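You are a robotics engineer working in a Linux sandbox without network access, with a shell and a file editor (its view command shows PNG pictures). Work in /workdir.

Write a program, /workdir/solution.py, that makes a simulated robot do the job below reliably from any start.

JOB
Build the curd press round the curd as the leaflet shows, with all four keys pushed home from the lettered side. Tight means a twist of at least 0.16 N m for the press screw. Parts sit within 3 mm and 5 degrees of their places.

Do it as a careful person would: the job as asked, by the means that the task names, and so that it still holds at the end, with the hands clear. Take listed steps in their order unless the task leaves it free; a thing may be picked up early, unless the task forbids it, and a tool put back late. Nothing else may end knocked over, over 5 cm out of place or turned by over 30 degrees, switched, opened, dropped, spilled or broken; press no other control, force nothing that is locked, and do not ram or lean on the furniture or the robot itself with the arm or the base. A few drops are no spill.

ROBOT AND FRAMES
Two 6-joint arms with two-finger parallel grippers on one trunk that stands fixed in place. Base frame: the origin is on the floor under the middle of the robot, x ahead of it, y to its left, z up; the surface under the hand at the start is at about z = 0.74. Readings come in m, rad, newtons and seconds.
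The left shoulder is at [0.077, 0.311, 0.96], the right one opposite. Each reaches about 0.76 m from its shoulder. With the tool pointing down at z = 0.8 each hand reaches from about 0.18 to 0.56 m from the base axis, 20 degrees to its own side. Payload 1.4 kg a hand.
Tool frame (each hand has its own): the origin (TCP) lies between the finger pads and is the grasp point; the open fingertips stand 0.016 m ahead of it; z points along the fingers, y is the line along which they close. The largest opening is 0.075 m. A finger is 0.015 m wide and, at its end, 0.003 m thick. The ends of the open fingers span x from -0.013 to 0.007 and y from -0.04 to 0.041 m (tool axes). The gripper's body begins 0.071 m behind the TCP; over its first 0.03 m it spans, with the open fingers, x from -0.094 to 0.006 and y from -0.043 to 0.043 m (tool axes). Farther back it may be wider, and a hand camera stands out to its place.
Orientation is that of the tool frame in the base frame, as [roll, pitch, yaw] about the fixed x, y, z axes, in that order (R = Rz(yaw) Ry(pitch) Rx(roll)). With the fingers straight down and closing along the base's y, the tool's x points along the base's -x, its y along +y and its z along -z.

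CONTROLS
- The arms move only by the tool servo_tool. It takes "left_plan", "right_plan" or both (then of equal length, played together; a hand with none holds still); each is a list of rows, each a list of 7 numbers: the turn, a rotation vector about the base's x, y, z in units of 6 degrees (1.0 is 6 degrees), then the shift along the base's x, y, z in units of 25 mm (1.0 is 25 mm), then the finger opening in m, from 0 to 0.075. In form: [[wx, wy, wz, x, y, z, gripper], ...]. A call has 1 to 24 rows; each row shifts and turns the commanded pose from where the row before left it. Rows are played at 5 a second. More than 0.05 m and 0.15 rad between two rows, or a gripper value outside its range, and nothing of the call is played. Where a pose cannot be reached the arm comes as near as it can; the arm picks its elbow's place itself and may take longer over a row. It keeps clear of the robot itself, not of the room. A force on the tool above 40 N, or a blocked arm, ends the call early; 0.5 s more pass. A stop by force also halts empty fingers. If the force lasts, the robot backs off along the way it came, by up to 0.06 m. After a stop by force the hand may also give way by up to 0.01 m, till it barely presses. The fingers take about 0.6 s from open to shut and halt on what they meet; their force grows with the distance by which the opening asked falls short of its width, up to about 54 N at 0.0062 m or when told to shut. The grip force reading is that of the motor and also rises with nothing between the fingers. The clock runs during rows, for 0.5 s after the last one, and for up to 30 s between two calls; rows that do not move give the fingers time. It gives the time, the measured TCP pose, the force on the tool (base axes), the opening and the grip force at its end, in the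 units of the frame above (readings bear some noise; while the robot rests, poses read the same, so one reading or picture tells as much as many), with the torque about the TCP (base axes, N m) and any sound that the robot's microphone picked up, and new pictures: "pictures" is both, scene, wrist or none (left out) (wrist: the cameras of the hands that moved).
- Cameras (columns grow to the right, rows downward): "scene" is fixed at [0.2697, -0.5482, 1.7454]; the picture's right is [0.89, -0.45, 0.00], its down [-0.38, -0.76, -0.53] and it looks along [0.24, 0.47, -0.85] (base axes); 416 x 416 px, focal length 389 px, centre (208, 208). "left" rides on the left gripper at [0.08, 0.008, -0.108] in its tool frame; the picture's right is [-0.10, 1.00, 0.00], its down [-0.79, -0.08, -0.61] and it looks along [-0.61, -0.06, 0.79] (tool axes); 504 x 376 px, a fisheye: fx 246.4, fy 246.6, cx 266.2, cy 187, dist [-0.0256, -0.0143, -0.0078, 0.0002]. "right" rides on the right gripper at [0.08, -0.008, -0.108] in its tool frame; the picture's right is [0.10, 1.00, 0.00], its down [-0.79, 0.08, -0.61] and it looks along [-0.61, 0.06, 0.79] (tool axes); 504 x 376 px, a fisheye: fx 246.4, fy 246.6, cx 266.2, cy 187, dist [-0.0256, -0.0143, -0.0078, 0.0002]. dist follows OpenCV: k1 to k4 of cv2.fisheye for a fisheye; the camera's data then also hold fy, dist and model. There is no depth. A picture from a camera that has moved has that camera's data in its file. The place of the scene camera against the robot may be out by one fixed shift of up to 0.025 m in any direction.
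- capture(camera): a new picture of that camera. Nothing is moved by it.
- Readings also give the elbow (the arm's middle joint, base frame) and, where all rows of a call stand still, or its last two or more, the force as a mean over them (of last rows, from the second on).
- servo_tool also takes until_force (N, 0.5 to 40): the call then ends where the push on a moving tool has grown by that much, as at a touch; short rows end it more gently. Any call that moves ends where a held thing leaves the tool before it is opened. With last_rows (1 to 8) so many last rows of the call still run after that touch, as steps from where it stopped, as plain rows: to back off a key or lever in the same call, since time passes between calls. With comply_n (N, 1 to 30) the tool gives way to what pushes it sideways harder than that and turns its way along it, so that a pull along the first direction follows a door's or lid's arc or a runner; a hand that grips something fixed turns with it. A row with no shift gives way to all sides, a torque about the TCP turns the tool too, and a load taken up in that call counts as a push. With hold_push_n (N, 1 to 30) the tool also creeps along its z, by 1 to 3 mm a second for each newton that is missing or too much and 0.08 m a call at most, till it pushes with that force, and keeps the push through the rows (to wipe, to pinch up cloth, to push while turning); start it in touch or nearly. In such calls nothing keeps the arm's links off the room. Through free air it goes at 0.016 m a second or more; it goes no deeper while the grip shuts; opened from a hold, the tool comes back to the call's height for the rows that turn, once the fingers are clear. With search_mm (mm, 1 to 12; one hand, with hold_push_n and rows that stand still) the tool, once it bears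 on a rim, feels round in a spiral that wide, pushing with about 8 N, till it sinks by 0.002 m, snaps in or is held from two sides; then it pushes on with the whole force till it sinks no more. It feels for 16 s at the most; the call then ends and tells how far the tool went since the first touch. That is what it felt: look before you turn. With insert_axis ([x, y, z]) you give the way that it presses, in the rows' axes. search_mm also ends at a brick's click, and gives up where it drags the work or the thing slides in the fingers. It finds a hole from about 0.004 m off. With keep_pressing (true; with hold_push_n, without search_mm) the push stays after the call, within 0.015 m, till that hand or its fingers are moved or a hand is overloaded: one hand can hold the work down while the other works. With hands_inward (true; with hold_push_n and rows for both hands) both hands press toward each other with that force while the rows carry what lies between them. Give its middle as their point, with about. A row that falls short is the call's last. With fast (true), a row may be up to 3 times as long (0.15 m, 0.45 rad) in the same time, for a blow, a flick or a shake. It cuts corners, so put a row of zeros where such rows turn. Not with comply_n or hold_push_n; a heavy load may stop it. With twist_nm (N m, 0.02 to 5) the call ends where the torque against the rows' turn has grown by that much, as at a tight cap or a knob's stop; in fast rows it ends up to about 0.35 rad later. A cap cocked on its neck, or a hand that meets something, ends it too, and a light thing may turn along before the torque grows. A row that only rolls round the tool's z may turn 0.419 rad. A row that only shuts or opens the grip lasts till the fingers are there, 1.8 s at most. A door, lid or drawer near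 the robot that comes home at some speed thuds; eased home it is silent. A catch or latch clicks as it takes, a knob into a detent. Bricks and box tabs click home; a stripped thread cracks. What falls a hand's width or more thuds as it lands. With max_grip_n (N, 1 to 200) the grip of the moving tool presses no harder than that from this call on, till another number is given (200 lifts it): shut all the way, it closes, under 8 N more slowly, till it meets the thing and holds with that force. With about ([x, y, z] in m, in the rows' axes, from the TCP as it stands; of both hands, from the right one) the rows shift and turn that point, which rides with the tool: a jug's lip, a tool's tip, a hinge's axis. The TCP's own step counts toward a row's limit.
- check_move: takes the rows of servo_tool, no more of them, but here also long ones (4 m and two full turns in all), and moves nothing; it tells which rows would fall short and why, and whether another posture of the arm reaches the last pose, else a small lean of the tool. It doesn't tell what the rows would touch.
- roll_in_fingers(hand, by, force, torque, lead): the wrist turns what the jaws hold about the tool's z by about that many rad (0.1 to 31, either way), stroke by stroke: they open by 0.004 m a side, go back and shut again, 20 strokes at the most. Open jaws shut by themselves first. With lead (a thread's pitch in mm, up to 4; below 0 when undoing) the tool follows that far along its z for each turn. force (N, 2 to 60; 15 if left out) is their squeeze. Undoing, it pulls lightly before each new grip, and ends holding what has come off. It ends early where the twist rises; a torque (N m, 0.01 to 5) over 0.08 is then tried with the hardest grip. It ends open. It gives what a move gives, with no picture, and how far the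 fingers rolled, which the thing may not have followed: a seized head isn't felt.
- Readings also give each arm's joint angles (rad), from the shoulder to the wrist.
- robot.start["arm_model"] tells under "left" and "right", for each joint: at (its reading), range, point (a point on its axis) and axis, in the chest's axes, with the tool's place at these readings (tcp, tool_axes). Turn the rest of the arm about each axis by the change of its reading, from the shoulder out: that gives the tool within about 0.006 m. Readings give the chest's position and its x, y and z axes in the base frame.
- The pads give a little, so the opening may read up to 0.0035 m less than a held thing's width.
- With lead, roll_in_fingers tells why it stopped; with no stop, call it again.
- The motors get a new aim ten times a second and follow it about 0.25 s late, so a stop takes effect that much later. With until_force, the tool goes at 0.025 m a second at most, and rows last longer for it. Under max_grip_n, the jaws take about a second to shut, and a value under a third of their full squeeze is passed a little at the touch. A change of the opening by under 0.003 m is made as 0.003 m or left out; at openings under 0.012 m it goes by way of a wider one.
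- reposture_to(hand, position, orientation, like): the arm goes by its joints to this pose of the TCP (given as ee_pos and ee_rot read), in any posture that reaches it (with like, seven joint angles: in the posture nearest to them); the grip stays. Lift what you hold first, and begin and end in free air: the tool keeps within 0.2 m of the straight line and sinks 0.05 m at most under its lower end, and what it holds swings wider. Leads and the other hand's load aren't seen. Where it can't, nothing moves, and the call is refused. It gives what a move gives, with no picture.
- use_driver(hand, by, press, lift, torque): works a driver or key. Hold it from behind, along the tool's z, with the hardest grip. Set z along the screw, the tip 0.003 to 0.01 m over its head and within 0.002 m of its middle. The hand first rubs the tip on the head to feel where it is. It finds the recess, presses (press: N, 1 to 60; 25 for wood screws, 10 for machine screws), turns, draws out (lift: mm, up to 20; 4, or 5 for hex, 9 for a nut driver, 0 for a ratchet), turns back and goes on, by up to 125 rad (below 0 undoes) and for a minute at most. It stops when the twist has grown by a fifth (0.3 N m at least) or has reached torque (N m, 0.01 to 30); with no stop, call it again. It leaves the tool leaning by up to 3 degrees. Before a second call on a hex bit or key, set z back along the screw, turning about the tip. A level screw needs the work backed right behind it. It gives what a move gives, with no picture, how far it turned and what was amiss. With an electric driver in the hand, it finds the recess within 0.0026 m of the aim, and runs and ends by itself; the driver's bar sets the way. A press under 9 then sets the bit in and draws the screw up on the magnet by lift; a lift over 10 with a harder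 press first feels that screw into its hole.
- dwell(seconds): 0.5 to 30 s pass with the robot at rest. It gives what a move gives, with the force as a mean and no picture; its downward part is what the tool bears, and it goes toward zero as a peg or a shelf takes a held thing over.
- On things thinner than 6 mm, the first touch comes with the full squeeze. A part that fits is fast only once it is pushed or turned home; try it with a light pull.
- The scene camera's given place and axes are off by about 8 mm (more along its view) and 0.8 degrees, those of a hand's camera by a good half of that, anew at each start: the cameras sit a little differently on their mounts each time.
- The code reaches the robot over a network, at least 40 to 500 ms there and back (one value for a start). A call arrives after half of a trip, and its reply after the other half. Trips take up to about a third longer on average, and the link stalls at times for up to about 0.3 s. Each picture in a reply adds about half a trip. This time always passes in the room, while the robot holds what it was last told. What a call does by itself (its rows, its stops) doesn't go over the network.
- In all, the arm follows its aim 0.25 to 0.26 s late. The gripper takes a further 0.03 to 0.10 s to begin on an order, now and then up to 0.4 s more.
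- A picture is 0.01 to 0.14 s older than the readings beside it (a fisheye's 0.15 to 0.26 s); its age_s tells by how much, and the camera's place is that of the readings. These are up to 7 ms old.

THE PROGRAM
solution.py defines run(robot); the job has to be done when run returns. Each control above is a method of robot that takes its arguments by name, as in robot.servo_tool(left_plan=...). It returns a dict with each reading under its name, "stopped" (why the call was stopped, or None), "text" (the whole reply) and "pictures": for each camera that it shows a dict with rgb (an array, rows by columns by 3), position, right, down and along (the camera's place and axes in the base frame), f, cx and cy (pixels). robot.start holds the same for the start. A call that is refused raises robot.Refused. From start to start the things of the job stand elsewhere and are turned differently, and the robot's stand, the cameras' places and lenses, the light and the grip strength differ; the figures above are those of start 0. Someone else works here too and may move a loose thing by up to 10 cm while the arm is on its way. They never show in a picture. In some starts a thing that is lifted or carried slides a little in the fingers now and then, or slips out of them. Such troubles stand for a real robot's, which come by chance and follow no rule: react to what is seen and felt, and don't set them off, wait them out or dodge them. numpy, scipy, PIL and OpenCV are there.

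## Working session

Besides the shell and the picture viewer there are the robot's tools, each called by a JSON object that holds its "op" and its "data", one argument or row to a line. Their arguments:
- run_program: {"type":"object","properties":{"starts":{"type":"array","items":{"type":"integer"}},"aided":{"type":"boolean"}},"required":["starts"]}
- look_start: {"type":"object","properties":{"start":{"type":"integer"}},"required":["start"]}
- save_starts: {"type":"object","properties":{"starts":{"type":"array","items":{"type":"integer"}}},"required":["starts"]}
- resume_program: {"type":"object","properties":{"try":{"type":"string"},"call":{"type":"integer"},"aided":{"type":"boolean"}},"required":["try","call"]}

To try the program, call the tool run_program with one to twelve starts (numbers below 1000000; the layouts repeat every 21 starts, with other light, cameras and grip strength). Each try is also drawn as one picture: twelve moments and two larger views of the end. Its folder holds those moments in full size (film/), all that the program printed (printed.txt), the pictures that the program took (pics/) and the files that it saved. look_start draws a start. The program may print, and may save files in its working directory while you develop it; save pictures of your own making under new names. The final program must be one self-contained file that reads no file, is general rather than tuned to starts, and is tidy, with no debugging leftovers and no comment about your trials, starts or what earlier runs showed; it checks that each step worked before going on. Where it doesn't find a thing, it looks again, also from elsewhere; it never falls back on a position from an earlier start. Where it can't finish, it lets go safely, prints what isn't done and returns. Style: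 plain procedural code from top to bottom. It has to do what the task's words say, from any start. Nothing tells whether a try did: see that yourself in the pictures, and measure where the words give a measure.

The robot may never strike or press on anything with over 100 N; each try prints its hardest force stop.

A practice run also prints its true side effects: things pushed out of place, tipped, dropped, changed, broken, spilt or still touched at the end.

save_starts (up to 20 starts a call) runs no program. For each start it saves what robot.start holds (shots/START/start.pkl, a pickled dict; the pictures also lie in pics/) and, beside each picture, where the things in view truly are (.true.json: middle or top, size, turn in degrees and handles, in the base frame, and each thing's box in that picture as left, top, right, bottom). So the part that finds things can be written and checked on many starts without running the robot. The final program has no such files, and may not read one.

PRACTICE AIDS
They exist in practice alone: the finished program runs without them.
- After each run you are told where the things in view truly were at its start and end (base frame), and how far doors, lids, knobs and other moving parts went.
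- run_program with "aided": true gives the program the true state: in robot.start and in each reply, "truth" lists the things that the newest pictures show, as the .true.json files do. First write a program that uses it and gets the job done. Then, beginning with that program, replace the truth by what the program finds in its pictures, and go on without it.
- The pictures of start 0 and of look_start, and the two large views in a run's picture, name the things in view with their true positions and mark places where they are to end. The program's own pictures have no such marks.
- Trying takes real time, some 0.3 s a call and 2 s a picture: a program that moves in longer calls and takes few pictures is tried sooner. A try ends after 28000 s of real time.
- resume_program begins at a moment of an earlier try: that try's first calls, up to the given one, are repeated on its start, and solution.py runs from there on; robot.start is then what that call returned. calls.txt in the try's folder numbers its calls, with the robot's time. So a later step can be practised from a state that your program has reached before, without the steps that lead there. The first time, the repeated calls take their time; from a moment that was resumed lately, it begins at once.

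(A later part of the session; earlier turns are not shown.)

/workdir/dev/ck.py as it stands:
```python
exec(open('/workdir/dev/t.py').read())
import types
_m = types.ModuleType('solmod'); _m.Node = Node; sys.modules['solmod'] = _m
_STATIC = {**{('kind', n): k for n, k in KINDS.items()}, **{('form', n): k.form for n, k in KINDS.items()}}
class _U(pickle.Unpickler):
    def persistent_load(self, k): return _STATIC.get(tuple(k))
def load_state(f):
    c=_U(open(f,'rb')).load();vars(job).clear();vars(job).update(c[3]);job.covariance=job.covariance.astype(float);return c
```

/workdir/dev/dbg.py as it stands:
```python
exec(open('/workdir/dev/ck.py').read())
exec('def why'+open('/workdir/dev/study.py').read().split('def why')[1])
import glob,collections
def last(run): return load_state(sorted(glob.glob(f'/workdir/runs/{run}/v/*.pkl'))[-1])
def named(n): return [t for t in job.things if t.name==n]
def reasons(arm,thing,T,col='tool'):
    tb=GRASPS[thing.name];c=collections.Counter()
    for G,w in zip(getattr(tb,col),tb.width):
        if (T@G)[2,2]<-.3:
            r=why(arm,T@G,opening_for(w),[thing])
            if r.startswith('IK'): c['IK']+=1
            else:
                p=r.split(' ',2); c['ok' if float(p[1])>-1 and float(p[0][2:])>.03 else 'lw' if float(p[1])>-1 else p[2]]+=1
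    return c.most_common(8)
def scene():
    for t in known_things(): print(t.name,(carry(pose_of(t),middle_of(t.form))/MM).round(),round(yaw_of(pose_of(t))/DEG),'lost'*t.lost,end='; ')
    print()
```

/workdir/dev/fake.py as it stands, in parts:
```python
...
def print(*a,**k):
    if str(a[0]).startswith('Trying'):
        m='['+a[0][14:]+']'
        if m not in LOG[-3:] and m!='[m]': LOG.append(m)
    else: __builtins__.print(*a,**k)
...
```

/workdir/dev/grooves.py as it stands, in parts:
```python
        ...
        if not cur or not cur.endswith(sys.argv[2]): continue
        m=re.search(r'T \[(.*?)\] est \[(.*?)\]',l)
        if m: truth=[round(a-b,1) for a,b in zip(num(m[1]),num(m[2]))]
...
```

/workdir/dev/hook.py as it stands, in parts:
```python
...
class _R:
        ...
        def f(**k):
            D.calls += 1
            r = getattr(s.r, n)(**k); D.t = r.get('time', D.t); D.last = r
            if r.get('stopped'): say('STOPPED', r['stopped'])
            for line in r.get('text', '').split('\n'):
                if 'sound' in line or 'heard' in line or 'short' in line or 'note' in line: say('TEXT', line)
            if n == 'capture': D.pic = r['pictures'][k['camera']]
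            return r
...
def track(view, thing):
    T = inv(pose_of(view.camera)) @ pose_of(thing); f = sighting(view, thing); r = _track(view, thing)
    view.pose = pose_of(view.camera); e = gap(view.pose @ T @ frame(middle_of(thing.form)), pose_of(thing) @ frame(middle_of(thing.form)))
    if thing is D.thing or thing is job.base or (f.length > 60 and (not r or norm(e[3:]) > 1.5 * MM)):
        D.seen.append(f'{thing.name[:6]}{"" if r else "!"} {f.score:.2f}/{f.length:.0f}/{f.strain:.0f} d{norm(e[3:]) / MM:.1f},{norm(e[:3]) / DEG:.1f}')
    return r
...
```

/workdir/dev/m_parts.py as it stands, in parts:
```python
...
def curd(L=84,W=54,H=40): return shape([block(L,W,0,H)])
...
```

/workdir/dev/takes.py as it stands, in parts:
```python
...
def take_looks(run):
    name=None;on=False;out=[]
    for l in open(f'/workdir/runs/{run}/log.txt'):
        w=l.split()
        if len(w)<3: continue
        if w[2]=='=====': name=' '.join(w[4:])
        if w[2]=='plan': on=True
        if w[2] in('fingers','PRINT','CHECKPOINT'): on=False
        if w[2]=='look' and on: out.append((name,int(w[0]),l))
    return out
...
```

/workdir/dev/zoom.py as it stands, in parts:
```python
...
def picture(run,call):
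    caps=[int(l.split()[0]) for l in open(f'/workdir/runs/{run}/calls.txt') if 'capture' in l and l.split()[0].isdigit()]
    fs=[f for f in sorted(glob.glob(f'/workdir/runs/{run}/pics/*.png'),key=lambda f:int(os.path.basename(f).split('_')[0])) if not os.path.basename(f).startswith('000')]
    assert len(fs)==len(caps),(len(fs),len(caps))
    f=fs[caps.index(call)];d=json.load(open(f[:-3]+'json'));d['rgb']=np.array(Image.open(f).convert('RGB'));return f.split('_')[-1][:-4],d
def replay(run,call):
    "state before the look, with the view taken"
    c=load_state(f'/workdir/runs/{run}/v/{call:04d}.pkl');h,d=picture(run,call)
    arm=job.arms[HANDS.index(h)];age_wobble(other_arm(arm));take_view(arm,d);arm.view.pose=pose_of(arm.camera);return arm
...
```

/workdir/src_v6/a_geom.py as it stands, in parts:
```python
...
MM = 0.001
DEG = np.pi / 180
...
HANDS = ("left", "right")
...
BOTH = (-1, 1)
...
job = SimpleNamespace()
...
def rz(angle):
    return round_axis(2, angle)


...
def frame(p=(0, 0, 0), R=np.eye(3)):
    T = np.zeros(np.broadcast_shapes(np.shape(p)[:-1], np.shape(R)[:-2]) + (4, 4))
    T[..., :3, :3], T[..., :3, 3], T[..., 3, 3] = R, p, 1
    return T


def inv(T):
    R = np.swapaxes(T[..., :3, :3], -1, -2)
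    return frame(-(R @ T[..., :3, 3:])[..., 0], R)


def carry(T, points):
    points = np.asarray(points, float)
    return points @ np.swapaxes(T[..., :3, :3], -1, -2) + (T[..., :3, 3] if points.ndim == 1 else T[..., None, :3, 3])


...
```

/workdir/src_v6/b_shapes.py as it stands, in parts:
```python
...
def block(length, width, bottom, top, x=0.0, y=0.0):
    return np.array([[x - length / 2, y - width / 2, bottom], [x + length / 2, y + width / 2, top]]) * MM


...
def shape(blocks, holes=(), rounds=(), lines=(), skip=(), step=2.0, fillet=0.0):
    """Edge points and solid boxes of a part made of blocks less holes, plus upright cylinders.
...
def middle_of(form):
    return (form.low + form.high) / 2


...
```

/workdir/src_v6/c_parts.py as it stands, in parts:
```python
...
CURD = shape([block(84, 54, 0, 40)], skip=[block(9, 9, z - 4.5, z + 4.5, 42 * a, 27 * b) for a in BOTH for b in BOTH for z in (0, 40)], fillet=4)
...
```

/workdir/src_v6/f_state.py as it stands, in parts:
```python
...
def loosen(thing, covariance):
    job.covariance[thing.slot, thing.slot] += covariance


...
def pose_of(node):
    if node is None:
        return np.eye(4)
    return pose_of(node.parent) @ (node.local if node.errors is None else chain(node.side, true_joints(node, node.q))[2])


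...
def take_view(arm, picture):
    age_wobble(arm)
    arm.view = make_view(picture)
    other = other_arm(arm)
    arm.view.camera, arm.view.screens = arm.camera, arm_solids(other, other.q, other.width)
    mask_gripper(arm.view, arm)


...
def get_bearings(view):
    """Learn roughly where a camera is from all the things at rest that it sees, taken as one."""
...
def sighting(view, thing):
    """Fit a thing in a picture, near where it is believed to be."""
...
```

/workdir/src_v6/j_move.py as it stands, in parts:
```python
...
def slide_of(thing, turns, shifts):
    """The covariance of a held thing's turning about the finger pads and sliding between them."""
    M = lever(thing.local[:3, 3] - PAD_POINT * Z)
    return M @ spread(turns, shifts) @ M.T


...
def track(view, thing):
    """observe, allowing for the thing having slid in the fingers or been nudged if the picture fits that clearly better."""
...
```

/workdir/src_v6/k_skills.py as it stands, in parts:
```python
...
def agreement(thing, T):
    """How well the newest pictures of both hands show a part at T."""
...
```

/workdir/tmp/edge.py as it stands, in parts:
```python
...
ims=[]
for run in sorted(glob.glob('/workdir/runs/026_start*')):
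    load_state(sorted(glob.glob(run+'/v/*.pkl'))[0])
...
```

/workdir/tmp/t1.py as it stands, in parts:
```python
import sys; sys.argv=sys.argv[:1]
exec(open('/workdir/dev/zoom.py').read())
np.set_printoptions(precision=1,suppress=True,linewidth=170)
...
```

```bash
cd /workdir && cat dev/zoom.py; cat dev/t.py; grep -hoE "base! [0-9./]+" runs/02[36]_start*/log.txt | awk -F'[ /]' '$3>150' | sort | uniq -c | sort -k3 | awk '{printf "%s ", $3}'; echo; grep -lE "base! [0-9.]+/([3-9][0-9][0-9]|[0-9]{4})" runs/02[36]_start*/log.txt; cat dev/sub.py
```

```text
# helpers to replay a look of a run offline
exec(open('/workdir/dev/ck.py').read())
def picture(run,call):
    caps=[int(l.split()[0]) for l in open(f'/workdir/runs/{run}/calls.txt') if 'capture' in l and l.split()[0].isdigit()]
    fs=[f for f in sorted(glob.glob(f'/workdir/runs/{run}/pics/*.png'),key=lambda f:int(os.path.basename(f).split('_')[0])) if not os.path.basename(f).startswith('000')]
    assert len(fs)==len(caps),(len(fs),len(caps))
    f=fs[caps.index(call)];d=json.load(open(f[:-3]+'json'));d['rgb']=np.array(Image.open(f).convert('RGB'));return f.split('_')[-1][:-4],d
def replay(run,call):
    "state before the look, with the view taken"
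    c=load_state(f'/workdir/runs/{run}/v/{call:04d}.pkl');h,d=picture(run,call)
    arm=job.arms[HANDS.index(h)];age_wobble(other_arm(arm));take_view(arm,d);arm.view.pose=pose_of(arm.camera);return arm
def dots(view,items,thing,s=6,pad=14,gamma=.7):
    im=(cv2.resize(view.rgb,None,fx=s,fy=s,interpolation=cv2.INTER_CUBIC)/255.)**gamma*255;im=im.astype(np.uint8)
    for T,col in items:
        p,_,_=outline(view,thing.form,T,in_the_way(thing,view))
        for u,v in (pixels(view,carry(inv(view.pose)@T,p))+.5)*s: cv2.circle(im,(int(u),int(v)),1,col,-1)
    b=np.maximum(np.array(around(view,thing.form,items[0][0],pad))*s,0).astype(int)
    return im[b[1]:b[3],b[0]:b[2]]
def current(name):
    held=[a.held for a in job.arms if a.held is not None]
    if held: return held[0]
    return ([t for t in job.memo[name] if t not in job.built]+job.memo[name][-1:])[0]
if __name__=='__main__' and len(sys.argv)>2 and sys.argv[1][0]=='0':
    ims=[]
    for c in sys.argv[4:]:
        run=sys.argv[1]
        if ':' in c: run,c=c.split(':')
        arm=replay(run,int(c));v=arm.view;t=current(sys.argv[2]);get_bearings(v)
        for o in [job.base]+job.built: track(v,o)
        v.pose=pose_of(v.camera);T=pose_of(t);rel=inv(v.pose)@T;track(v,t);v.pose=pose_of(v.camera)
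        im=dots(v,[(v.pose@rel,(0,255,255)),(pose_of(t),(255,0,255))],t).copy();cv2.putText(im,c,(5,25),0,.9,(255,0,0),2);ims.append(im)
    n=int(sys.argv[3]);grid(ims,n,cell=(1500//n,500))
import os;os.environ["OPENBLAS_NUM_THREADS"]="1"
import glob,pickle,json,sys,os,time
from PIL import Image
for _f in sorted(glob.glob('/workdir/src/*.py')): exec(compile(open(_f).read(),_f,'exec'))
np.set_printoptions(precision=3,suppress=True,linewidth=200)
def pk(f): return pickle.load(open(f,'rb'))
def overlay(view,items,s=2,crop=None,others=True):
    im=cv2.resize(view.rgb,None,fx=s,fy=s,interpolation=cv2.INTER_CUBIC)
    cols=[(0,255,255),(255,0,255),(255,255,0),(0,255,0),(255,0,0),(80,80,255)]
    for k,(form,T) in enumerate(items):
        p,t,w=outline(view,form,T,[it for j,it in enumerate(items) if j!=k] if others else ())
        for u,v in (pixels(view,carry(inv(view.pose)@T,p))+.5)*s:
            if 0<=int(v)<im.shape[0] and 0<=int(u)<im.shape[1]:
                im[int(v):int(v)+(2 if s>3 else 1),int(u):int(u)+(2 if s>3 else 1)]=cols[k%6]
    if crop is not None: im=im[max(0,int(crop[1]*s)):int(crop[3]*s),max(0,int(crop[0]*s)):int(crop[2]*s)]
    return im
def around(view,form,T,pad=12):
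    c=np.array(list(itertools.product(*zip(form.low,form.high))))
    uv=pixels(view,carry(inv(view.pose)@T,np.vstack([c,form.points])));return [*(uv.min(0)-pad),*(uv.max(0)+pad)]
def grid(ims,cols,out='/workdir/tmp/a.png',cell=None):
    if cell: ims=[cv2.resize(i,None,fx=min(cell[0]/i.shape[1],cell[1]/i.shape[0])*.999,fy=min(cell[0]/i.shape[1],cell[1]/i.shape[0])*.999,interpolation=cv2.INTER_AREA) for i in ims]
    w=max(i.shape[1] for i in ims);h=max(i.shape[0] for i in ims)
    S_=np.zeros((h*((len(ims)+cols-1)//cols),w*cols,3),np.uint8)
    for k,i in enumerate(ims): S_[k//cols*h:k//cols*h+i.shape[0],k%cols*w:k%cols*w+i.shape[1]]=i
    Image.fromarray(S_).save(out)
def face(view,T,o,a,b,w,h,s=.2):
    U,V=np.meshgrid(np.arange(int(w/s))+.5,np.arange(int(h/s))+.5)
    P=(np.array(o)+U[...,None]*s*np.array(a)+V[...,None]*s*np.array(b))*MM
    return cv2.remap(view.rgb,pixels(view,carry(inv(view.pose)@T,P)).astype(np.float32),None,cv2.INTER_CUBIC)
def read_pose(r,h): return frame(r[h+'_ee_pos'],Rotation.from_euler('xyz',r[h+'_ee_rot']).as_matrix())
def measure(make,par,sig,obs,blurs=(1.5,1.2,1,.8,.7,.7),K=None):
    """obs: list of [view,T,others]; refines par (dict) and poses"""
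    names=list(sig);par={k:x+.0137*(i+1) for i,(k,x) in enumerate(par.items())};p0=dict(par);K=firmness(3,10) if K is None else K
    for blur in blurs:
        F=make(**par);D=[]
        for n in names:
            G=make(**{**par,n:par[n]+.004})
            if G.points.shape!=F.points.shape: G=make(**{**par,n:par[n]-.004});D.append(-(G.points-F.points)/.004)
            else: D.append((G.points-F.points)/.004)
        from scipy.spatial import cKDTree
        tree=cKDTree(F.points)
        H=np.diag([sig[n]**-2. for n in names]);g=-H@np.array([par[n]-p0[n] for n in names]);back=[]
        for o in obs:
            v,T,oth=o
            P,Tn,W=outline(v,F,T,oth);dd,I=tree.query(P);uv,nn,l=drawn(v,T,P,Tn)
            off,m=edge_peaks(v,uv,nn,int(np.ceil(2.5*blur)));sh=m*np.exp(-off**2/2/blur**2);sh/=sh.sum(1,keepdims=True)+.15
            w=W*np.minimum(l,4)/8/.25
            J=jacobian(v,T,P,nn);A=np.column_stack([(J[:,3:]*(d[I]@T[:3,:3].T)).sum(1) for d in D])
            ws=w*sh.sum(1);wr=w*(sh*off).sum(1)
            Hjj=K+J.T@(J*ws[:,None]);Hja=J.T@(A*ws[:,None]);gj=J.T@wr
            S1=np.linalg.solve(Hjj,Hja);s2=np.linalg.solve(Hjj,gj)
            H=H+A.T@(A*ws[:,None])-Hja.T@S1;g=g+A.T@wr-Hja.T@s2;back.append((S1,s2))
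        d=np.linalg.solve(H,g)
        for n,x in zip(names,d): par[n]+=x
        for o,(S1,s2) in zip(obs,back): o[1]=nudged(o[1],s2-S1@d)
    sd=np.sqrt(np.diag(np.linalg.inv(H)))
    print({n:(round(float(par[n]),2),round(float(x),2)) for n,x in zip(names,sd)})
    return par
if os.path.exists('/workdir/tmp/a.png'): os.remove('/workdir/tmp/a.png')
0.14/385/4 0.14/489/1 0.17/333/1 0.17/357/4 0.17/441/0 0.17/604/4 0.18/381/1 0.18/511/10 0.18/528/7 0.19/447/1 0.19/500/4 0.20/376/6 0.20/565/1 0.21/246/4 0.21/389/5 0.21/435/9 0.21/436/1 0.21/470/8 0.21/491/3 0.21/611/10 0.22/384/1 0.22/399/2 0.22/449/1 0.22/484/2 0.22/632/4 0.23/307/1 0.23/450/2 0.23/510/6 0.24/492/9 0.25/233/1 0.26/192/2 0.26/359/2 0.33/154/1 0.33/443/8 0.38/1979/3 0.38/325/15 0.42/264/10 0.48/2022/49 0.70/342/95 0.70/349/105 0.71/352/98 0.72/346/80 
runs/023_start14/log.txt
runs/023_start15/log.txt
runs/023_start16/log.txt
runs/023_start17/log.txt
runs/026_start27/log.txt
def sub(p,*pairs):
    p='/workdir/'+p;s=open(p).read()
    for a,b in pairs:
        assert s.count(a)==1,(p,a,s.count(a))
        s=s.replace(a,b)
    open(p,'w').write(s)
def span(p,a,b=None):
    s=open('/workdir/'+p).read();return s[s.index(a):s.index(b) if b else None]
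```

```bash
cd /workdir && grep -E "base! [0-9.]+/([3-9][0-9][0-9]|[0-9]{4})" runs/023_start1[4567]/log.txt | cut -c6-130 | awk 'NR<=8 || NR%5==0'; 
cat > tmp/curd.py <<'E'
exec(open('/workdir/dev/zoom.py').read().split("if __name__")[0])
import re
def curd_shape(w): return shape([block(84, w, 0, 40)], skip=[block(9, 9, z - 4.5, z + 4.5, 42 * a, w/2 * b) for a in BOTH for b in BOTH for z in (0, 40)], fillet=4)
for run in sorted(glob.glob('/workdir/runs/026_start*')):
    run=run.split('/')[-1];L=open(f'/workdir/runs/{run}/log.txt').read().split('===== 3 curd')[1].split('===== 4')[0].split('\n')
    calls=[(int(l.split()[0]),l) for l,n in zip(L,L[1:]) if ' look ' in l and ('in hand' in n or ' look r' in l and 'curd' not in l)][:4]
    for c,l in calls:
        arm=replay(run,c);v=arm.view;t=job.memo['curd'][0]
        if t.parent not in job.arms: continue
        get_bearings(v);track(v,job.base)
        t.form=curd_shape(t.parent.width/MM+float(os.environ.get('DW',1)))
        true=np.array(re.search(r'T \[(.*?)\]',l).group(1).split(),float)
        def est(): return carry(inv(pose_of(job.base))@pose_of(t),middle_of(CURD))/MM
        e0=est();f=sighting(v,t);r=track(v,t)
        print(run[9:],c,arm.name[0],r,f'{f.score:.2f}/{f.length:.0f}/{f.strain:.0f}','before',(e0-true).round(1),'after',(est()-true).round(1))
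E
python3 tmp/curd.py
```

```text
023_start14/log.txt: 597 1524.4 look r left t 0.81/187/2 d5.9,0.6 | right  0.89/293/17 d5.8,0.4 | base! 0.19/500/4 d0.0,0.0 T
023_start14/log.txt: 599 1535.4 look r left t 0.75/126/3 d2.7,0.3 | base! 0.17/333/1 d0.0,0.0 T [ -1.3  -0.2 136.5] est [ -3.
023_start14/log.txt: 601 1548.2 look r base! 0.21/389/5 d0.0,0.0 T?
023_start14/log.txt: 605 1584.7 look l left t 0.91/235/1 d2.8,0.2 | right ! 0.33/188/17 d0.0,0.0 | base! 0.21/470/8 d0.0,0.0 
023_start14/log.txt: 609 1605.2 look l left t 0.88/809/5 d3.5,0.4 | right ! 0.33/84/1 d0.0,0.0 | base! 0.23/450/2 d0.0,0.0 T 
023_start14/log.txt: 611 1623.8 look l right ! 0.25/72/2 d0.0,0.0 | base! 0.21/436/1 d0.0,0.0 T [ -1.2  -0.2 136.5] est [ -3.
023_start14/log.txt: 613 1644.9 look r left t 0.87/148/2 d3.0,0.2 | right  0.93/262/16 d6.0,0.3 | base! 0.18/511/10 d0.0,0.0 
023_start14/log.txt: 615 1655.6 look r base! 0.21/435/9 d0.0,0.0 T?
023_start14/log.txt: 621 1704.8 look l left t 0.93/177/0 d2.2,0.3 | right ! 0.37/131/1 d0.0,0.0 | base! 0.18/528/7 d0.0,0.0 T
023_start14/log.txt: 633 1782.1 look r left t 0.52/91/2 d2.4,0.4 | right  0.82/715/10 d4.5,0.6 | base! 0.26/359/2 d0.0,0.0 T 
023_start14/log.txt: 649 1891.6 look r left t 0.83/91/3 d2.5,0.2 | base! 0.17/357/4 d0.0,0.0 T [ -1.2  -0.1 136.5] est [ -3.5
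023_start15/log.txt:  20   51.5 look r base! 0.48/2022/49 d0.0,0.0 
023_start17/log.txt: 580 1426.6 look l base! 0.70/349/105 d0.0,0.0 | side b! 0.43/173/7 d0.0,0.0 | short ! 0.00/0/0 d0.0,0.0 
0 82 l True 0.78/274/1 before [ 1.1  0.1 -1.7] after [ 0.8 -0.  -2.4]
0 83 r True 0.81/277/6 before [ 1.1 -0.  -1.7] after [-0.4  0.4 -0.3]
0 85 l True 0.81/275/0 before [ 1.3  0.7 -1.3] after [ 1.   0.6 -2.2]
0 86 r True 0.78/270/5 before [ 1.4  0.7 -1.3] after [-0.1  1.1 -0.7]
1 103 l True 0.81/276/2 before [ 0.7  0.6 -1.9] after [ 1.   0.4 -3.1]
1 104 r True 0.64/166/6 before [ 0.8  0.6 -1.9] after [-0.3  1.1  0.5]
1 106 l True 0.87/272/1 before [ 0.6  0.6 -1.2] after [ 0.8  0.5 -2.4]
1 107 r True 0.73/166/3 before [ 0.6  0.7 -1.1] after [-0.2  1.1  0.3]
23 91 l True 0.65/290/9 before [0.6 0.4 4.8] after [ 1.3 -0.2 -3.5]
23 92 r True 0.77/258/12 before [0.6 0.3 4.9] after [-0.1  0.5 -0.2]
23 94 l True 0.66/284/11 before [0.5 0.5 5.3] after [ 1.1 -0.1 -2.4]
23 95 r True 0.75/255/15 before [0.6 0.6 5.4] after [-0.3  0.6 -0.3]
27 85 l True 0.72/261/8 before [-0.2 -0.3  3. ] after [ 0.8 -0.4 -1.5]
27 86 r True 0.76/222/7 before [-0.2 -0.3  3.1] after [-0.1  0.  -0.1]
27 88 l True 0.74/264/8 before [-0.2  0.4  2.9] after [ 0.7  0.4 -1.4]
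27 89 r True 0.79/252/7 before [-0.2  0.2  2.9] after [-0.6  0.3  0.4]
29 84 l True 0.80/269/1 before [ 2.   0.1 -1.8] after [ 2.2 -0.  -2.6]
29 85 r True 0.81/249/7 before [ 2.2  0.1 -1.8] after [1.1 0.6 0.2]
29 87 l True 0.83/268/2 before [ 1.8 -0.1 -2. ] after [ 2.1 -0.3 -3. ]
29 88 r True 0.81/248/6 before [ 1.8 -0.1 -2. ] after [ 0.7  0.3 -0.6]
30 83 l True 0.75/301/16 before [ 0.1 -0.1  5.9] after [ 0.7 -0.2 -2.5]
30 84 r True 0.73/253/11 before [ 0.2 -0.2  5.7] after [-0.4 -0.1  0.8]
30 86 l True 0.78/284/19 before [ 0.3 -0.6  6. ] after [ 0.8 -0.6 -2.2]
30 87 r True 0.69/253/13 before [ 0.4 -0.6  6.1] after [-0.2 -0.6  0.9]
35 113 l True 0.65/241/34 before [-1.2  0.2 25.2] after [-15.5  -2.2  26.6]
35 114 r False 0.23/262/3 before [-1.   0.2 25.2] after [-1.   0.2 25.2]
35 116 l True 0.67/241/35 before [-0.7  0.3 25.1] after [-14.5  -1.9  25.6]
35 117 r False 0.24/263/2 before [-0.7  0.2 25. ] after [-0.7  0.2 25. ]
39 83 l True 0.82/270/3 before [ 1.1  0.5 -1.5] after [ 1.4  0.4 -2.7]
39 84 r True 0.71/194/8 before [ 1.   0.3 -1.5] after [0.5 0.8 0.7]
39 86 l True 0.81/271/2 before [ 1.   0.7 -1.9] after [ 1.3  0.6 -2.6]
39 87 r True 0.66/192/6 before [ 1.   0.6 -1.9] after [ 0.2  0.9 -0.1]
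4 97 l True 0.83/288/11 before [0.7 1.  3.8] after [-0.1  1.  -1.3]
4 98 r True 0.82/256/8 before [0.9 1.  3.8] after [-0.6  1.1  0.5]
4 100 l True 0.79/284/11 before [1.3 0.7 3.3] after [ 0.7  0.7 -1.9]
4 101 r True 0.78/249/10 before [1.2 0.6 3.3] after [-0.7  0.9 -0.1]
40 85 l True 0.74/267/2 before [-0.6  0.6 -1.3] after [ 0.7  0.5 -2.7]
40 86 r True 0.75/268/5 before [-0.4  0.7 -1.3] after [-0.5  1.2 -0.6]
40 88 l True 0.74/269/2 before [-0.8  0.6 -1.2] after [ 0.3  0.4 -1.8]
40 89 r True 0.74/265/3 before [ 0.2  0.8 -1.3] after [-0.1  1.3 -1. ]
5 101 l True 0.82/252/2 before [-0.4  0.2 -1.8] after [ 1.7  0.  -2.6]
5 102 r True 0.61/156/2 before [-0.3  0.2 -1.8] after [-0.5  0.5 -0.5]
5 104 l True 0.82/255/2 before [ 0.8 -0.1 -0.2] after [ 2.8 -0.3 -1.1]
5 105 r True 0.83/156/1 before [ 0.9 -0.1 -0.2] after [ 0.4  0.1 -0.1]
7 88 l True 0.66/267/7 before [1.4 0.3 2.6] after [ 0.9  0.2 -0.6]
7 89 r True 0.81/270/8 before [1.6 0.3 2.6] after [0.2 0.7 0.2]
7 91 l True 0.73/267/6 before [1.2 0.2 2.4] after [ 1.1  0.2 -1.3]
7 92 r True 0.70/258/7 before [1.4 0.3 2.4] after [-0.1  0.7  0.1]
```

```bash
cd /workdir && for k in 008 009 010 011 012 013 014 015 016 017 018 019 020 021 022 023; do f=$(ls runs/${k}_start*/solution.py 2>/dev/null | head -1); [ -n "$f" ] && echo "$k $(ls -d runs/${k}_* | wc -l) $(grep -hE '^GRIP_FORCES|max_grip_n' $f | head -2 | cut -c1-110 | tr '\n' ' ')"; done; for r in runs/01[2-9]_start* runs/02[012]_start*; do s=$(awk '/===== 3 curd/{f=1} /===== 4/{f=0} f' $r/log.txt 2>/dev/null| grep -E "move l|fingers l" | awk '{ if ($3=="fingers") printf "[%s F%s] ", $7,$9; else printf "%s ", $NF}' | sed 's/^[0-9. ]*//' | cut -c1-60); [ -n "$s" ] && echo "${r:5} $s"; done
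```

```text
008 10 
009 10 
010 4 GRIP_FORCES = {"curd": 4.5}     set_fingers(arm, 0, max_grip_n=GRIP_FORCES.get(thing.name, 200)) 
011 2 GRIP_FORCES = {"curd": 4.5}     set_fingers(arm, 0, max_grip_n=GRIP_FORCES.get(thing.name, 200)) 
012 3 GRIP_FORCES = {"curd": 4.5}     set_fingers(arm, 0, max_grip_n=GRIP_FORCES.get(thing.name, 200)) 
013 3 GRIP_FORCES = {"curd": 4.5}     set_fingers(arm, 0, max_grip_n=GRIP_FORCES.get(thing.name, 200)) 
014 8 GRIP_FORCES = {"curd": 3.5}     set_fingers(arm, 0, max_grip_n=GRIP_FORCES.get(thing.name, 200)) 
015 4 GRIP_FORCES = {"curd": 3.5}     set_fingers(arm, 0, max_grip_n=GRIP_FORCES.get(thing.name, 200)) 
016 8 GRIP_FORCES = {"curd": 3.5}     set_fingers(arm, 0, max_grip_n=GRIP_FORCES.get(thing.name, 200)) 
017 8 GRIP_FORCES = {"curd": 3.5}     set_fingers(arm, 0, max_grip_n=GRIP_FORCES.get(thing.name, 200)) 
018 1 GRIP_FORCES = {"curd": 3.5}     set_fingers(arm, 0, max_grip_n=GRIP_FORCES.get(thing.name, 200)) 
019 1 GRIP_FORCES = {"curd": 3.5}     set_fingers(arm, 0, max_grip_n=GRIP_FORCES.get(thing.name, 200)) 
020 1 GRIP_FORCES = {"curd": 3.5}     set_fingers(arm, 0, max_grip_n=GRIP_FORCES.get(thing.name, 200)) 
021 12 GRIP_FORCES = {"curd": 3.5}     set_fingers(arm, 0, max_grip_n=GRIP_FORCES.get(thing.name, 200)) 
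022 5 GRIP_FORCES = {"curd": 3.5}     set_fingers(arm, 0, max_grip_n=GRIP_FORCES.get(thing.name, 200)) 
023 12 GRIP_FORCES = {"curd": 3.5}     set_fingers(arm, 0, max_grip_n=GRIP_FORCES.get(thing.name, 200)) 
014_start0 [47.9 F5.9] 47.3 47.3 47.3 47.3 47.3 47.3 47.3 47.3 47.3 47.
014_start2 [49.3 F2.2] 45.3 45.3 45.3 45.3 45.3 45.3 45.3 45.3 [63.2 F0
014_start3 [50.7 F2.4] 46.0 46.0 46.0 46.0 46.0 46.0 46.0 46.0 46.0 46.
016_start0 [48.6 F5.0] 48.3 48.3 48.3 [63.2 F0.0] 63.2 
016_start2 [47.7 F6.2] 47.4 47.4 47.4 [63.5 F0.1] 63.5 
016_start3 [47.5 F4.7] 47.5 47.3 47.3 [63.5 F0.0] 63.5 41.4 41.4 75.0 7
017_start1 [49.0 F2.3] 45.9 45.9 45.9 45.9 45.9 45.9 45.9 45.9 45.9 45.
017_start11 [53.2 F5.2] 46.5 74.6 61.6 61.6 61.6 61.6 [48.1 F10.6] 47.1 
017_start3 [49.2 F8.8] 47.3 47.3 47.3 [63.5 F0.1] 63.5 63.5 63.5 63.5 6
017_start4 [49.0 F2.8] 49.0 49.0 49.0 [63.0 F0.1] 63.0 
017_start5 [48.1 F6.8] 47.4 47.4 47.4 [63.3 F0.1] 63.3 
017_start6 [49.0 F3.0] 49.0 49.0 49.0 [63.0 F0.0] 63.0 
017_start7 [49.2 F3.2] 48.8 49.2 48.8 48.8 49.2 48.8 [63.0 F0.1] 63.0 6
021_start10 [48.2 F4.3] 47.9 47.9 47.9 [63.0 F0.0] 63.0 
021_start12 [47.9 F3.4] 48.2 47.9 48.2 48.2 [63.0 F0.1] 63.0 63.0 63.0 6
021_start13 [48.0 F7.2] 47.3 47.3 47.3 [63.5 F0.1] 63.5 63.5 75.0 
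021_start14 [50.2 F5.0] 45.2 45.2 45.2 45.2 45.2 [63.2 F0.1] 63.2 
021_start15 [48.5 F9.5] 47.5 47.5 47.5 [63.4 F0.0] 63.4 
021_start17 [48.8 F7.6] 48.0 48.0 48.0 [63.0 F0.1] 63.0 63.0 75.0 
021_start18 [48.9 F2.9] 48.8 48.8 48.8 [62.8 F0.1] 62.8 
021_start19 [48.5 F4.5] 48.1 48.1 48.1 [63.3 F0.1] 63.3 63.3 63.3 63.3 [
021_start2 [47.4 F4.4] 47.4 47.4 47.4 [63.5 F0.0] 63.5 
021_start8 [48.0 F3.5] 48.0 48.0 48.0 [63.0 F0.1] 63.0 
021_start9 [49.0 F2.8] 49.0 49.0 49.0 [62.8 F0.0] 62.8 62.8 74.9 
022_start10 [49.3 F9.8] 48.2 48.2 47.9 47.9 [63.0 F0.0] 63.0 75.0 75.0 7
022_start12 [46.8 F5.3] 46.8 46.8 46.8 [63.0 F0.1] 63.0 74.9 61.9 61.9 6
022_start13 [49.0 F2.7] 49.0 49.0 49.0 [63.0 F0.1] 63.0 75.0 
022_start15 [48.1 F8.0] 47.3 47.3 47.3 [63.2 F0.0] 63.2 
022_start16 [47.9 F3.8] 47.9 47.9 47.9 [62.9 F0.0] 62.9 
```

```bash
cd /workdir && python3 - <<'E'
s=open('tmp/curd.py').read()
s=s.replace("e0=est();","loosen(t,slide_of(t,[.03,.4,.03],[.3,.02,float(os.environ.get('SZ',0.3))]));e0=est();").replace("[:4]","[:2]")
open('tmp/curd.py','w').write(s)
E
DW=-1 SZ=10 python3 tmp/curd.py
```

```text
0 82 l True 0.73/278/3 before [ 1.1  0.1 -1.7] after [-0.5  0.1 -0. ]
0 83 r True 0.79/273/3 before [ 1.1 -0.  -1.7] after [-0.3  0.   0. ]
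1 103 l True 0.82/276/2 before [ 0.7  0.6 -1.9] after [-0.4  0.6 -0.4]
1 104 r True 0.66/166/2 before [ 0.8  0.6 -1.9] after [-0.3  0.9  0.7]
23 91 l True 0.79/283/1 before [0.6 0.4 4.8] after [-0.   0.2  0.4]
23 92 r True 0.78/257/2 before [0.6 0.3 4.9] after [ 0.1  0.5 -0.9]
27 85 l True 0.71/264/0 before [-0.2 -0.3  3. ] after [-0.2 -0.4  0.3]
27 86 r True 0.76/222/2 before [-0.2 -0.3  3.1] after [ 0.1 -0.1 -0.5]
29 84 l True 0.82/271/2 before [ 2.   0.1 -1.8] after [ 0.8  0.  -0.4]
29 85 r True 0.80/249/3 before [ 2.2  0.1 -1.8] after [1.1 0.4 0.3]
30 83 l True 0.77/286/2 before [ 0.1 -0.1  5.9] after [-0.7 -0.1 -0. ]
30 84 r True 0.73/252/3 before [ 0.2 -0.2  5.7] after [-0.2 -0.2  0.2]
35 113 l True 0.78/236/11 before [-1.2  0.2 25.2] after [-2.6  0.7  6.7]
35 114 r True 0.59/250/9 before [-1.   0.2 25.2] after [-0.5 -0.1  0.4]
39 83 l True 0.65/274/2 before [ 1.1  0.5 -1.5] after [-0.1  0.7  3.3]
39 84 r True 0.71/193/5 before [ 1.   0.3 -1.5] after [0.6 0.6 0.9]
4 97 l True 0.84/285/2 before [0.7 1.  3.8] after [-1.   1.1  1.3]
4 98 r True 0.82/255/4 before [0.9 1.  3.8] after [-0.5  1.   0.1]
40 85 l True 0.73/267/1 before [-0.6  0.6 -1.3] after [-0.4  0.5 -0.6]
40 86 r True 0.73/267/2 before [-0.4  0.7 -1.3] after [-0.5  0.9 -0.5]
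5 101 l True 0.78/257/2 before [-0.4  0.2 -1.8] after [-0.1  0.1 -0.2]
5 102 r True 0.64/155/1 before [-0.3  0.2 -1.8] after [-0.5  0.4 -0.7]
7 88 l True 0.68/272/9 before [1.4 0.3 2.6] after [-2.1  0.4 -0.7]
7 89 r True 0.78/269/6 before [1.6 0.3 2.6] after [ 0.3  0.5 -0.1]
```

```bash
cd /workdir && for r in 4 0 1 5 7 23 29 30 39 40; do awk '/===== 18/{f=1} f' runs/026_start$r/log.txt | grep -E "look" | head -2 | awk -v r=$r '{printf "%s:%s ", r, $1} END{print ""}'; done | tr '\n' ' '; echo; awk '/===== 17/{f=1} f' runs/026_start4/log.txt | grep -E "look|fits|move l|move r|tighten" | tail -n +12 | head -40 | cut -c1-190 | sed 's/base.*| screw/screw/'
```

```text
4:612 4:613  0:684 0:685  1:671 1:672  5:637 5:638  7:715 7:716  23:765 23:766  29:597 29:598  30:605 30:606  39:719 39:720  40:738 40:739  
 584 1237.8 look l screw 0.59/119/2 d0.7,0.4 T [ -5.9  -1.7 175.5] est [ -6.   -0.9 175.1] tilt 5 yaw 85.0
 585 1243.5 move r at [406.  24. 974.] len 15 err [-0.6  0.7  2.1] w 56.0
 586 1243.5 look r screw 0.62/362/1 d0.3,0.5 T [ -3.3   0.1 162.5] est [ -3.4   0.9 162. ] tilt 5 yaw 85.0
 587 1243.5 look l screw 0.60/121/1 d0.2,0.6 T [ -3.3   0.1 162.5] est [ -3.5   0.9 162. ] tilt 5 yaw 85.0
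 592 1257.0 look r screw 0.61/319/1 d0.4,0.3 T [  2.1  -0.6 145.5] est [  0.8   0.4 145.1] tilt 3 yaw 86.0
 593 1257.0 look l screw 0.57/92/2 d0.4,1.3 T [  2.1  -0.6 145.5] est [  0.8   0.4 144.8] tilt 3 yaw 86.0
 595 1262.9 move r at [384.  28. 986.] len 45 err [ 0.2 -0.2 -3.5] w 65.0
 596 1262.9 look r screw! 0.32/302/8 d0.0,0.0 T [ -0.1  -0.1 136.5] est [  0.7   0.4 135.3] tilt 0 yaw 155.0
 597 1262.9 look l screw! 0.32/136/7 d0.0,0.0 T [ -0.1  -0.1 136.5] est [  0.7   0.4 135.3] tilt 0 yaw 155.0
 597 1262.9 fits True foot [ 0.  -0.2 -0. ] rot [-0.1 -1.4 -0.8] [] -> foot [ 0.  -0.2 -0. ] rot [-0.1 -1.4 -0.8]
 598 1270.4 move r at [ 512. -120.  810.] len 264 err [1.2 0.4 1.2] w 74.9
 599 1270.4 look r base 0.94/472/0 d0.3,0.1 | long k 0.80/118/1 d1.7,0.5 T [100.6 -32.3 -18.5] est [100.6 -30.4 -18. ] tilt 90 yaw 0.0
 600 1274.2 move r at [ 320. -118.  812.] len 194 err [ 0.4 -1.2 -1.4] w 74.9
 601 1274.2 look r base 0.92/436/0 d0.3,0.1 | long k 0.91/90/0 d2.6,0.1 T [-99.7 -33.7 -18.6] est [-99.7 -29.5 -17.6] tilt 90 yaw 0.0
 602 1279.9 move l at [ 290.  450. 1000.] len 407 err [0.4 0.3 0.2] w 74.9
 604 1287.3 move r at [522.  16. 987.] len 299 err [-2.1  0.2 -1.6] w 74.9
 605 1287.3 look r screw! 0.40/74/1 d0.0,0.0 | short  0.88/156/1 d0.3,0.2 T [ 99.7  -9.9 126.6] est [100.2 -10.2 127.2] tilt 92 yaw 0.0
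 606 1291.7 move r at [281.  21. 958.] len 242 err [ 2.5 -0.8  2. ] w 74.9
 607 1291.7 look r screw! 0.23/136/15 d0.0,0.0 | short  0.77/196/0 d0.2,0.2 T [-99.4 -11.9 126.4] est [-100.2  -10.   127.2] tilt 92 yaw 0.0
 607 1291.7 ===== 18 tighten
 607 1291.7 CHECKPOINT tighten
 609 1300.5 move r at [ 290. -450. 1000.] len 474 err [-0.5  0.1  0.4] w 74.9
 610 1304.2 move l at [419.  21. 985.] len 449 err [-1.8 -0.8  0.6] w 40.0
 611 1307.6 move r at [ 432. -111.  911.] len 378 err [ 0.3  0.7 -0.5] w 74.9
 612 1307.6 look l screw! 0.14/266/2 d0.0,0.0 T [ -0.1  -0.1 136.5] est [  0.6   0.5 135.2] tilt 0 yaw 155.0
 613 1307.6 look r screw! 0.36/182/8 d0.0,0.0 T [ -0.1  -0.1 136.5] est [  0.5   0.6 135.2] tilt 0 yaw 155.0
 614 1312.5 move l at [420.  16. 977.] len 28 err [-0.3 -5.3 20.8] w 40.0
 614 1312.5 ===== 18 tighten
 614 1312.5 CHECKPOINT tighten
 615 1314.5 move l at [421.  23. 975.] len 9 err [ 0.1  1.5 -8.6] w 40.0
 616 1316.1 move r at [ 431. -111.  908.] len 5 err [-0.3  0.2 -3.1] w 74.9
 617 1316.1 look l screw! 0.13/278/2 d0.0,0.0 T?
 618 1316.1 look r screw! 0.40/183/11 d0.0,0.0 T?
 619 1320.9 move l at [421.  18. 976.] len 20 err [-0.2 -3.8 20.5] w 40.0
 619 1320.9 ===== 18 tighten
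 619 1320.9 CHECKPOINT tighten
 620 1322.8 move l at [420.  23. 975.] len 8 err [-0.7  1.3 -9.1] w 40.0
 621 1324.5 move r at [ 431. -111.  913.] len 3 err [ 0.1 -0.2  1.8] w 74.9
 622 1324.5 look l screw! 0.12/272/3 d0.0,0.0 T?
 623 1324.5 look r screw! 0.36/207/2 d0.0,0.0 T?
```

```bash
cd /workdir && cat > tmp/yaw.py <<'E'
exec(open('/workdir/dev/zoom.py').read().split("if __name__")[0])
import re
for r,c in ((4,596),(4,612),(4,617),(0,684),(1,671),(5,637),(7,715),(23,765),(29,597),(30,605),(39,719),(40,738)):
    run=f'026_start{r}'
    arm=replay(run,c+1);get_bearings(arm.view)
    h,d=picture(run,c);take_view(job.arms[HANDS.index(h)],d)
    t=job.memo['screw'][0];t0=time.time()
    a=[agreement(t,pose_of(t)@frame(R=rz(k*DEG))) for k in range(0,180,10)]
    print(r,c,np.round(np.array(a)*100).astype(int),round(time.time()-t0,1))
E
python3 tmp/yaw.py
```

```text
4 596 [26 26 30 34 37 41 46 55 42 31 32 28 28 24 22 20 23 26] 0.9
4 612 [22 21 21 23 26 32 63 58 39 32 25 21 21 17 16 17 15 15] 0.8
4 617 [18 18 18 21 27 30 60 57 39 30 27 21 22 21 19 18 20 17] 0.8
0 684 [70 39 23 19 16 14 14 14 15 14 15 14 14 15 16 18 27 43] 1.1
1 671 [64 43 33 29 24 22 17 16 16 12 15 17 18 17 22 27 31 47] 1.0
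5 637 [65 37 26 22 18 22 22 21 19 18 18 16 16 18 20 23 24 35] 1.0
7 715 [63 36 26 24 21 15 14 13 13 13 13 15 14 15 20 23 27 38] 0.9
23 765 [68 49 37 26 25 22 17 16 11 13 13 15 16 17 20 25 31 53] 1.0
29 597 [69 37 24 19 16 15 15 13 16 12 12 14 14 17 20 21 27 41] 1.0
30 605 [65 46 32 26 24 19 19 16 17 12 14 17 15 16 20 23 30 49] 1.0
39 719 [67 42 30 30 23 23 20 18 19 21 17 22 17 17 20 28 36 47] 1.0
40 738 [66 45 39 31 25 21 18 15 13 13 13 15 16 16 21 26 31 48] 1.0
```

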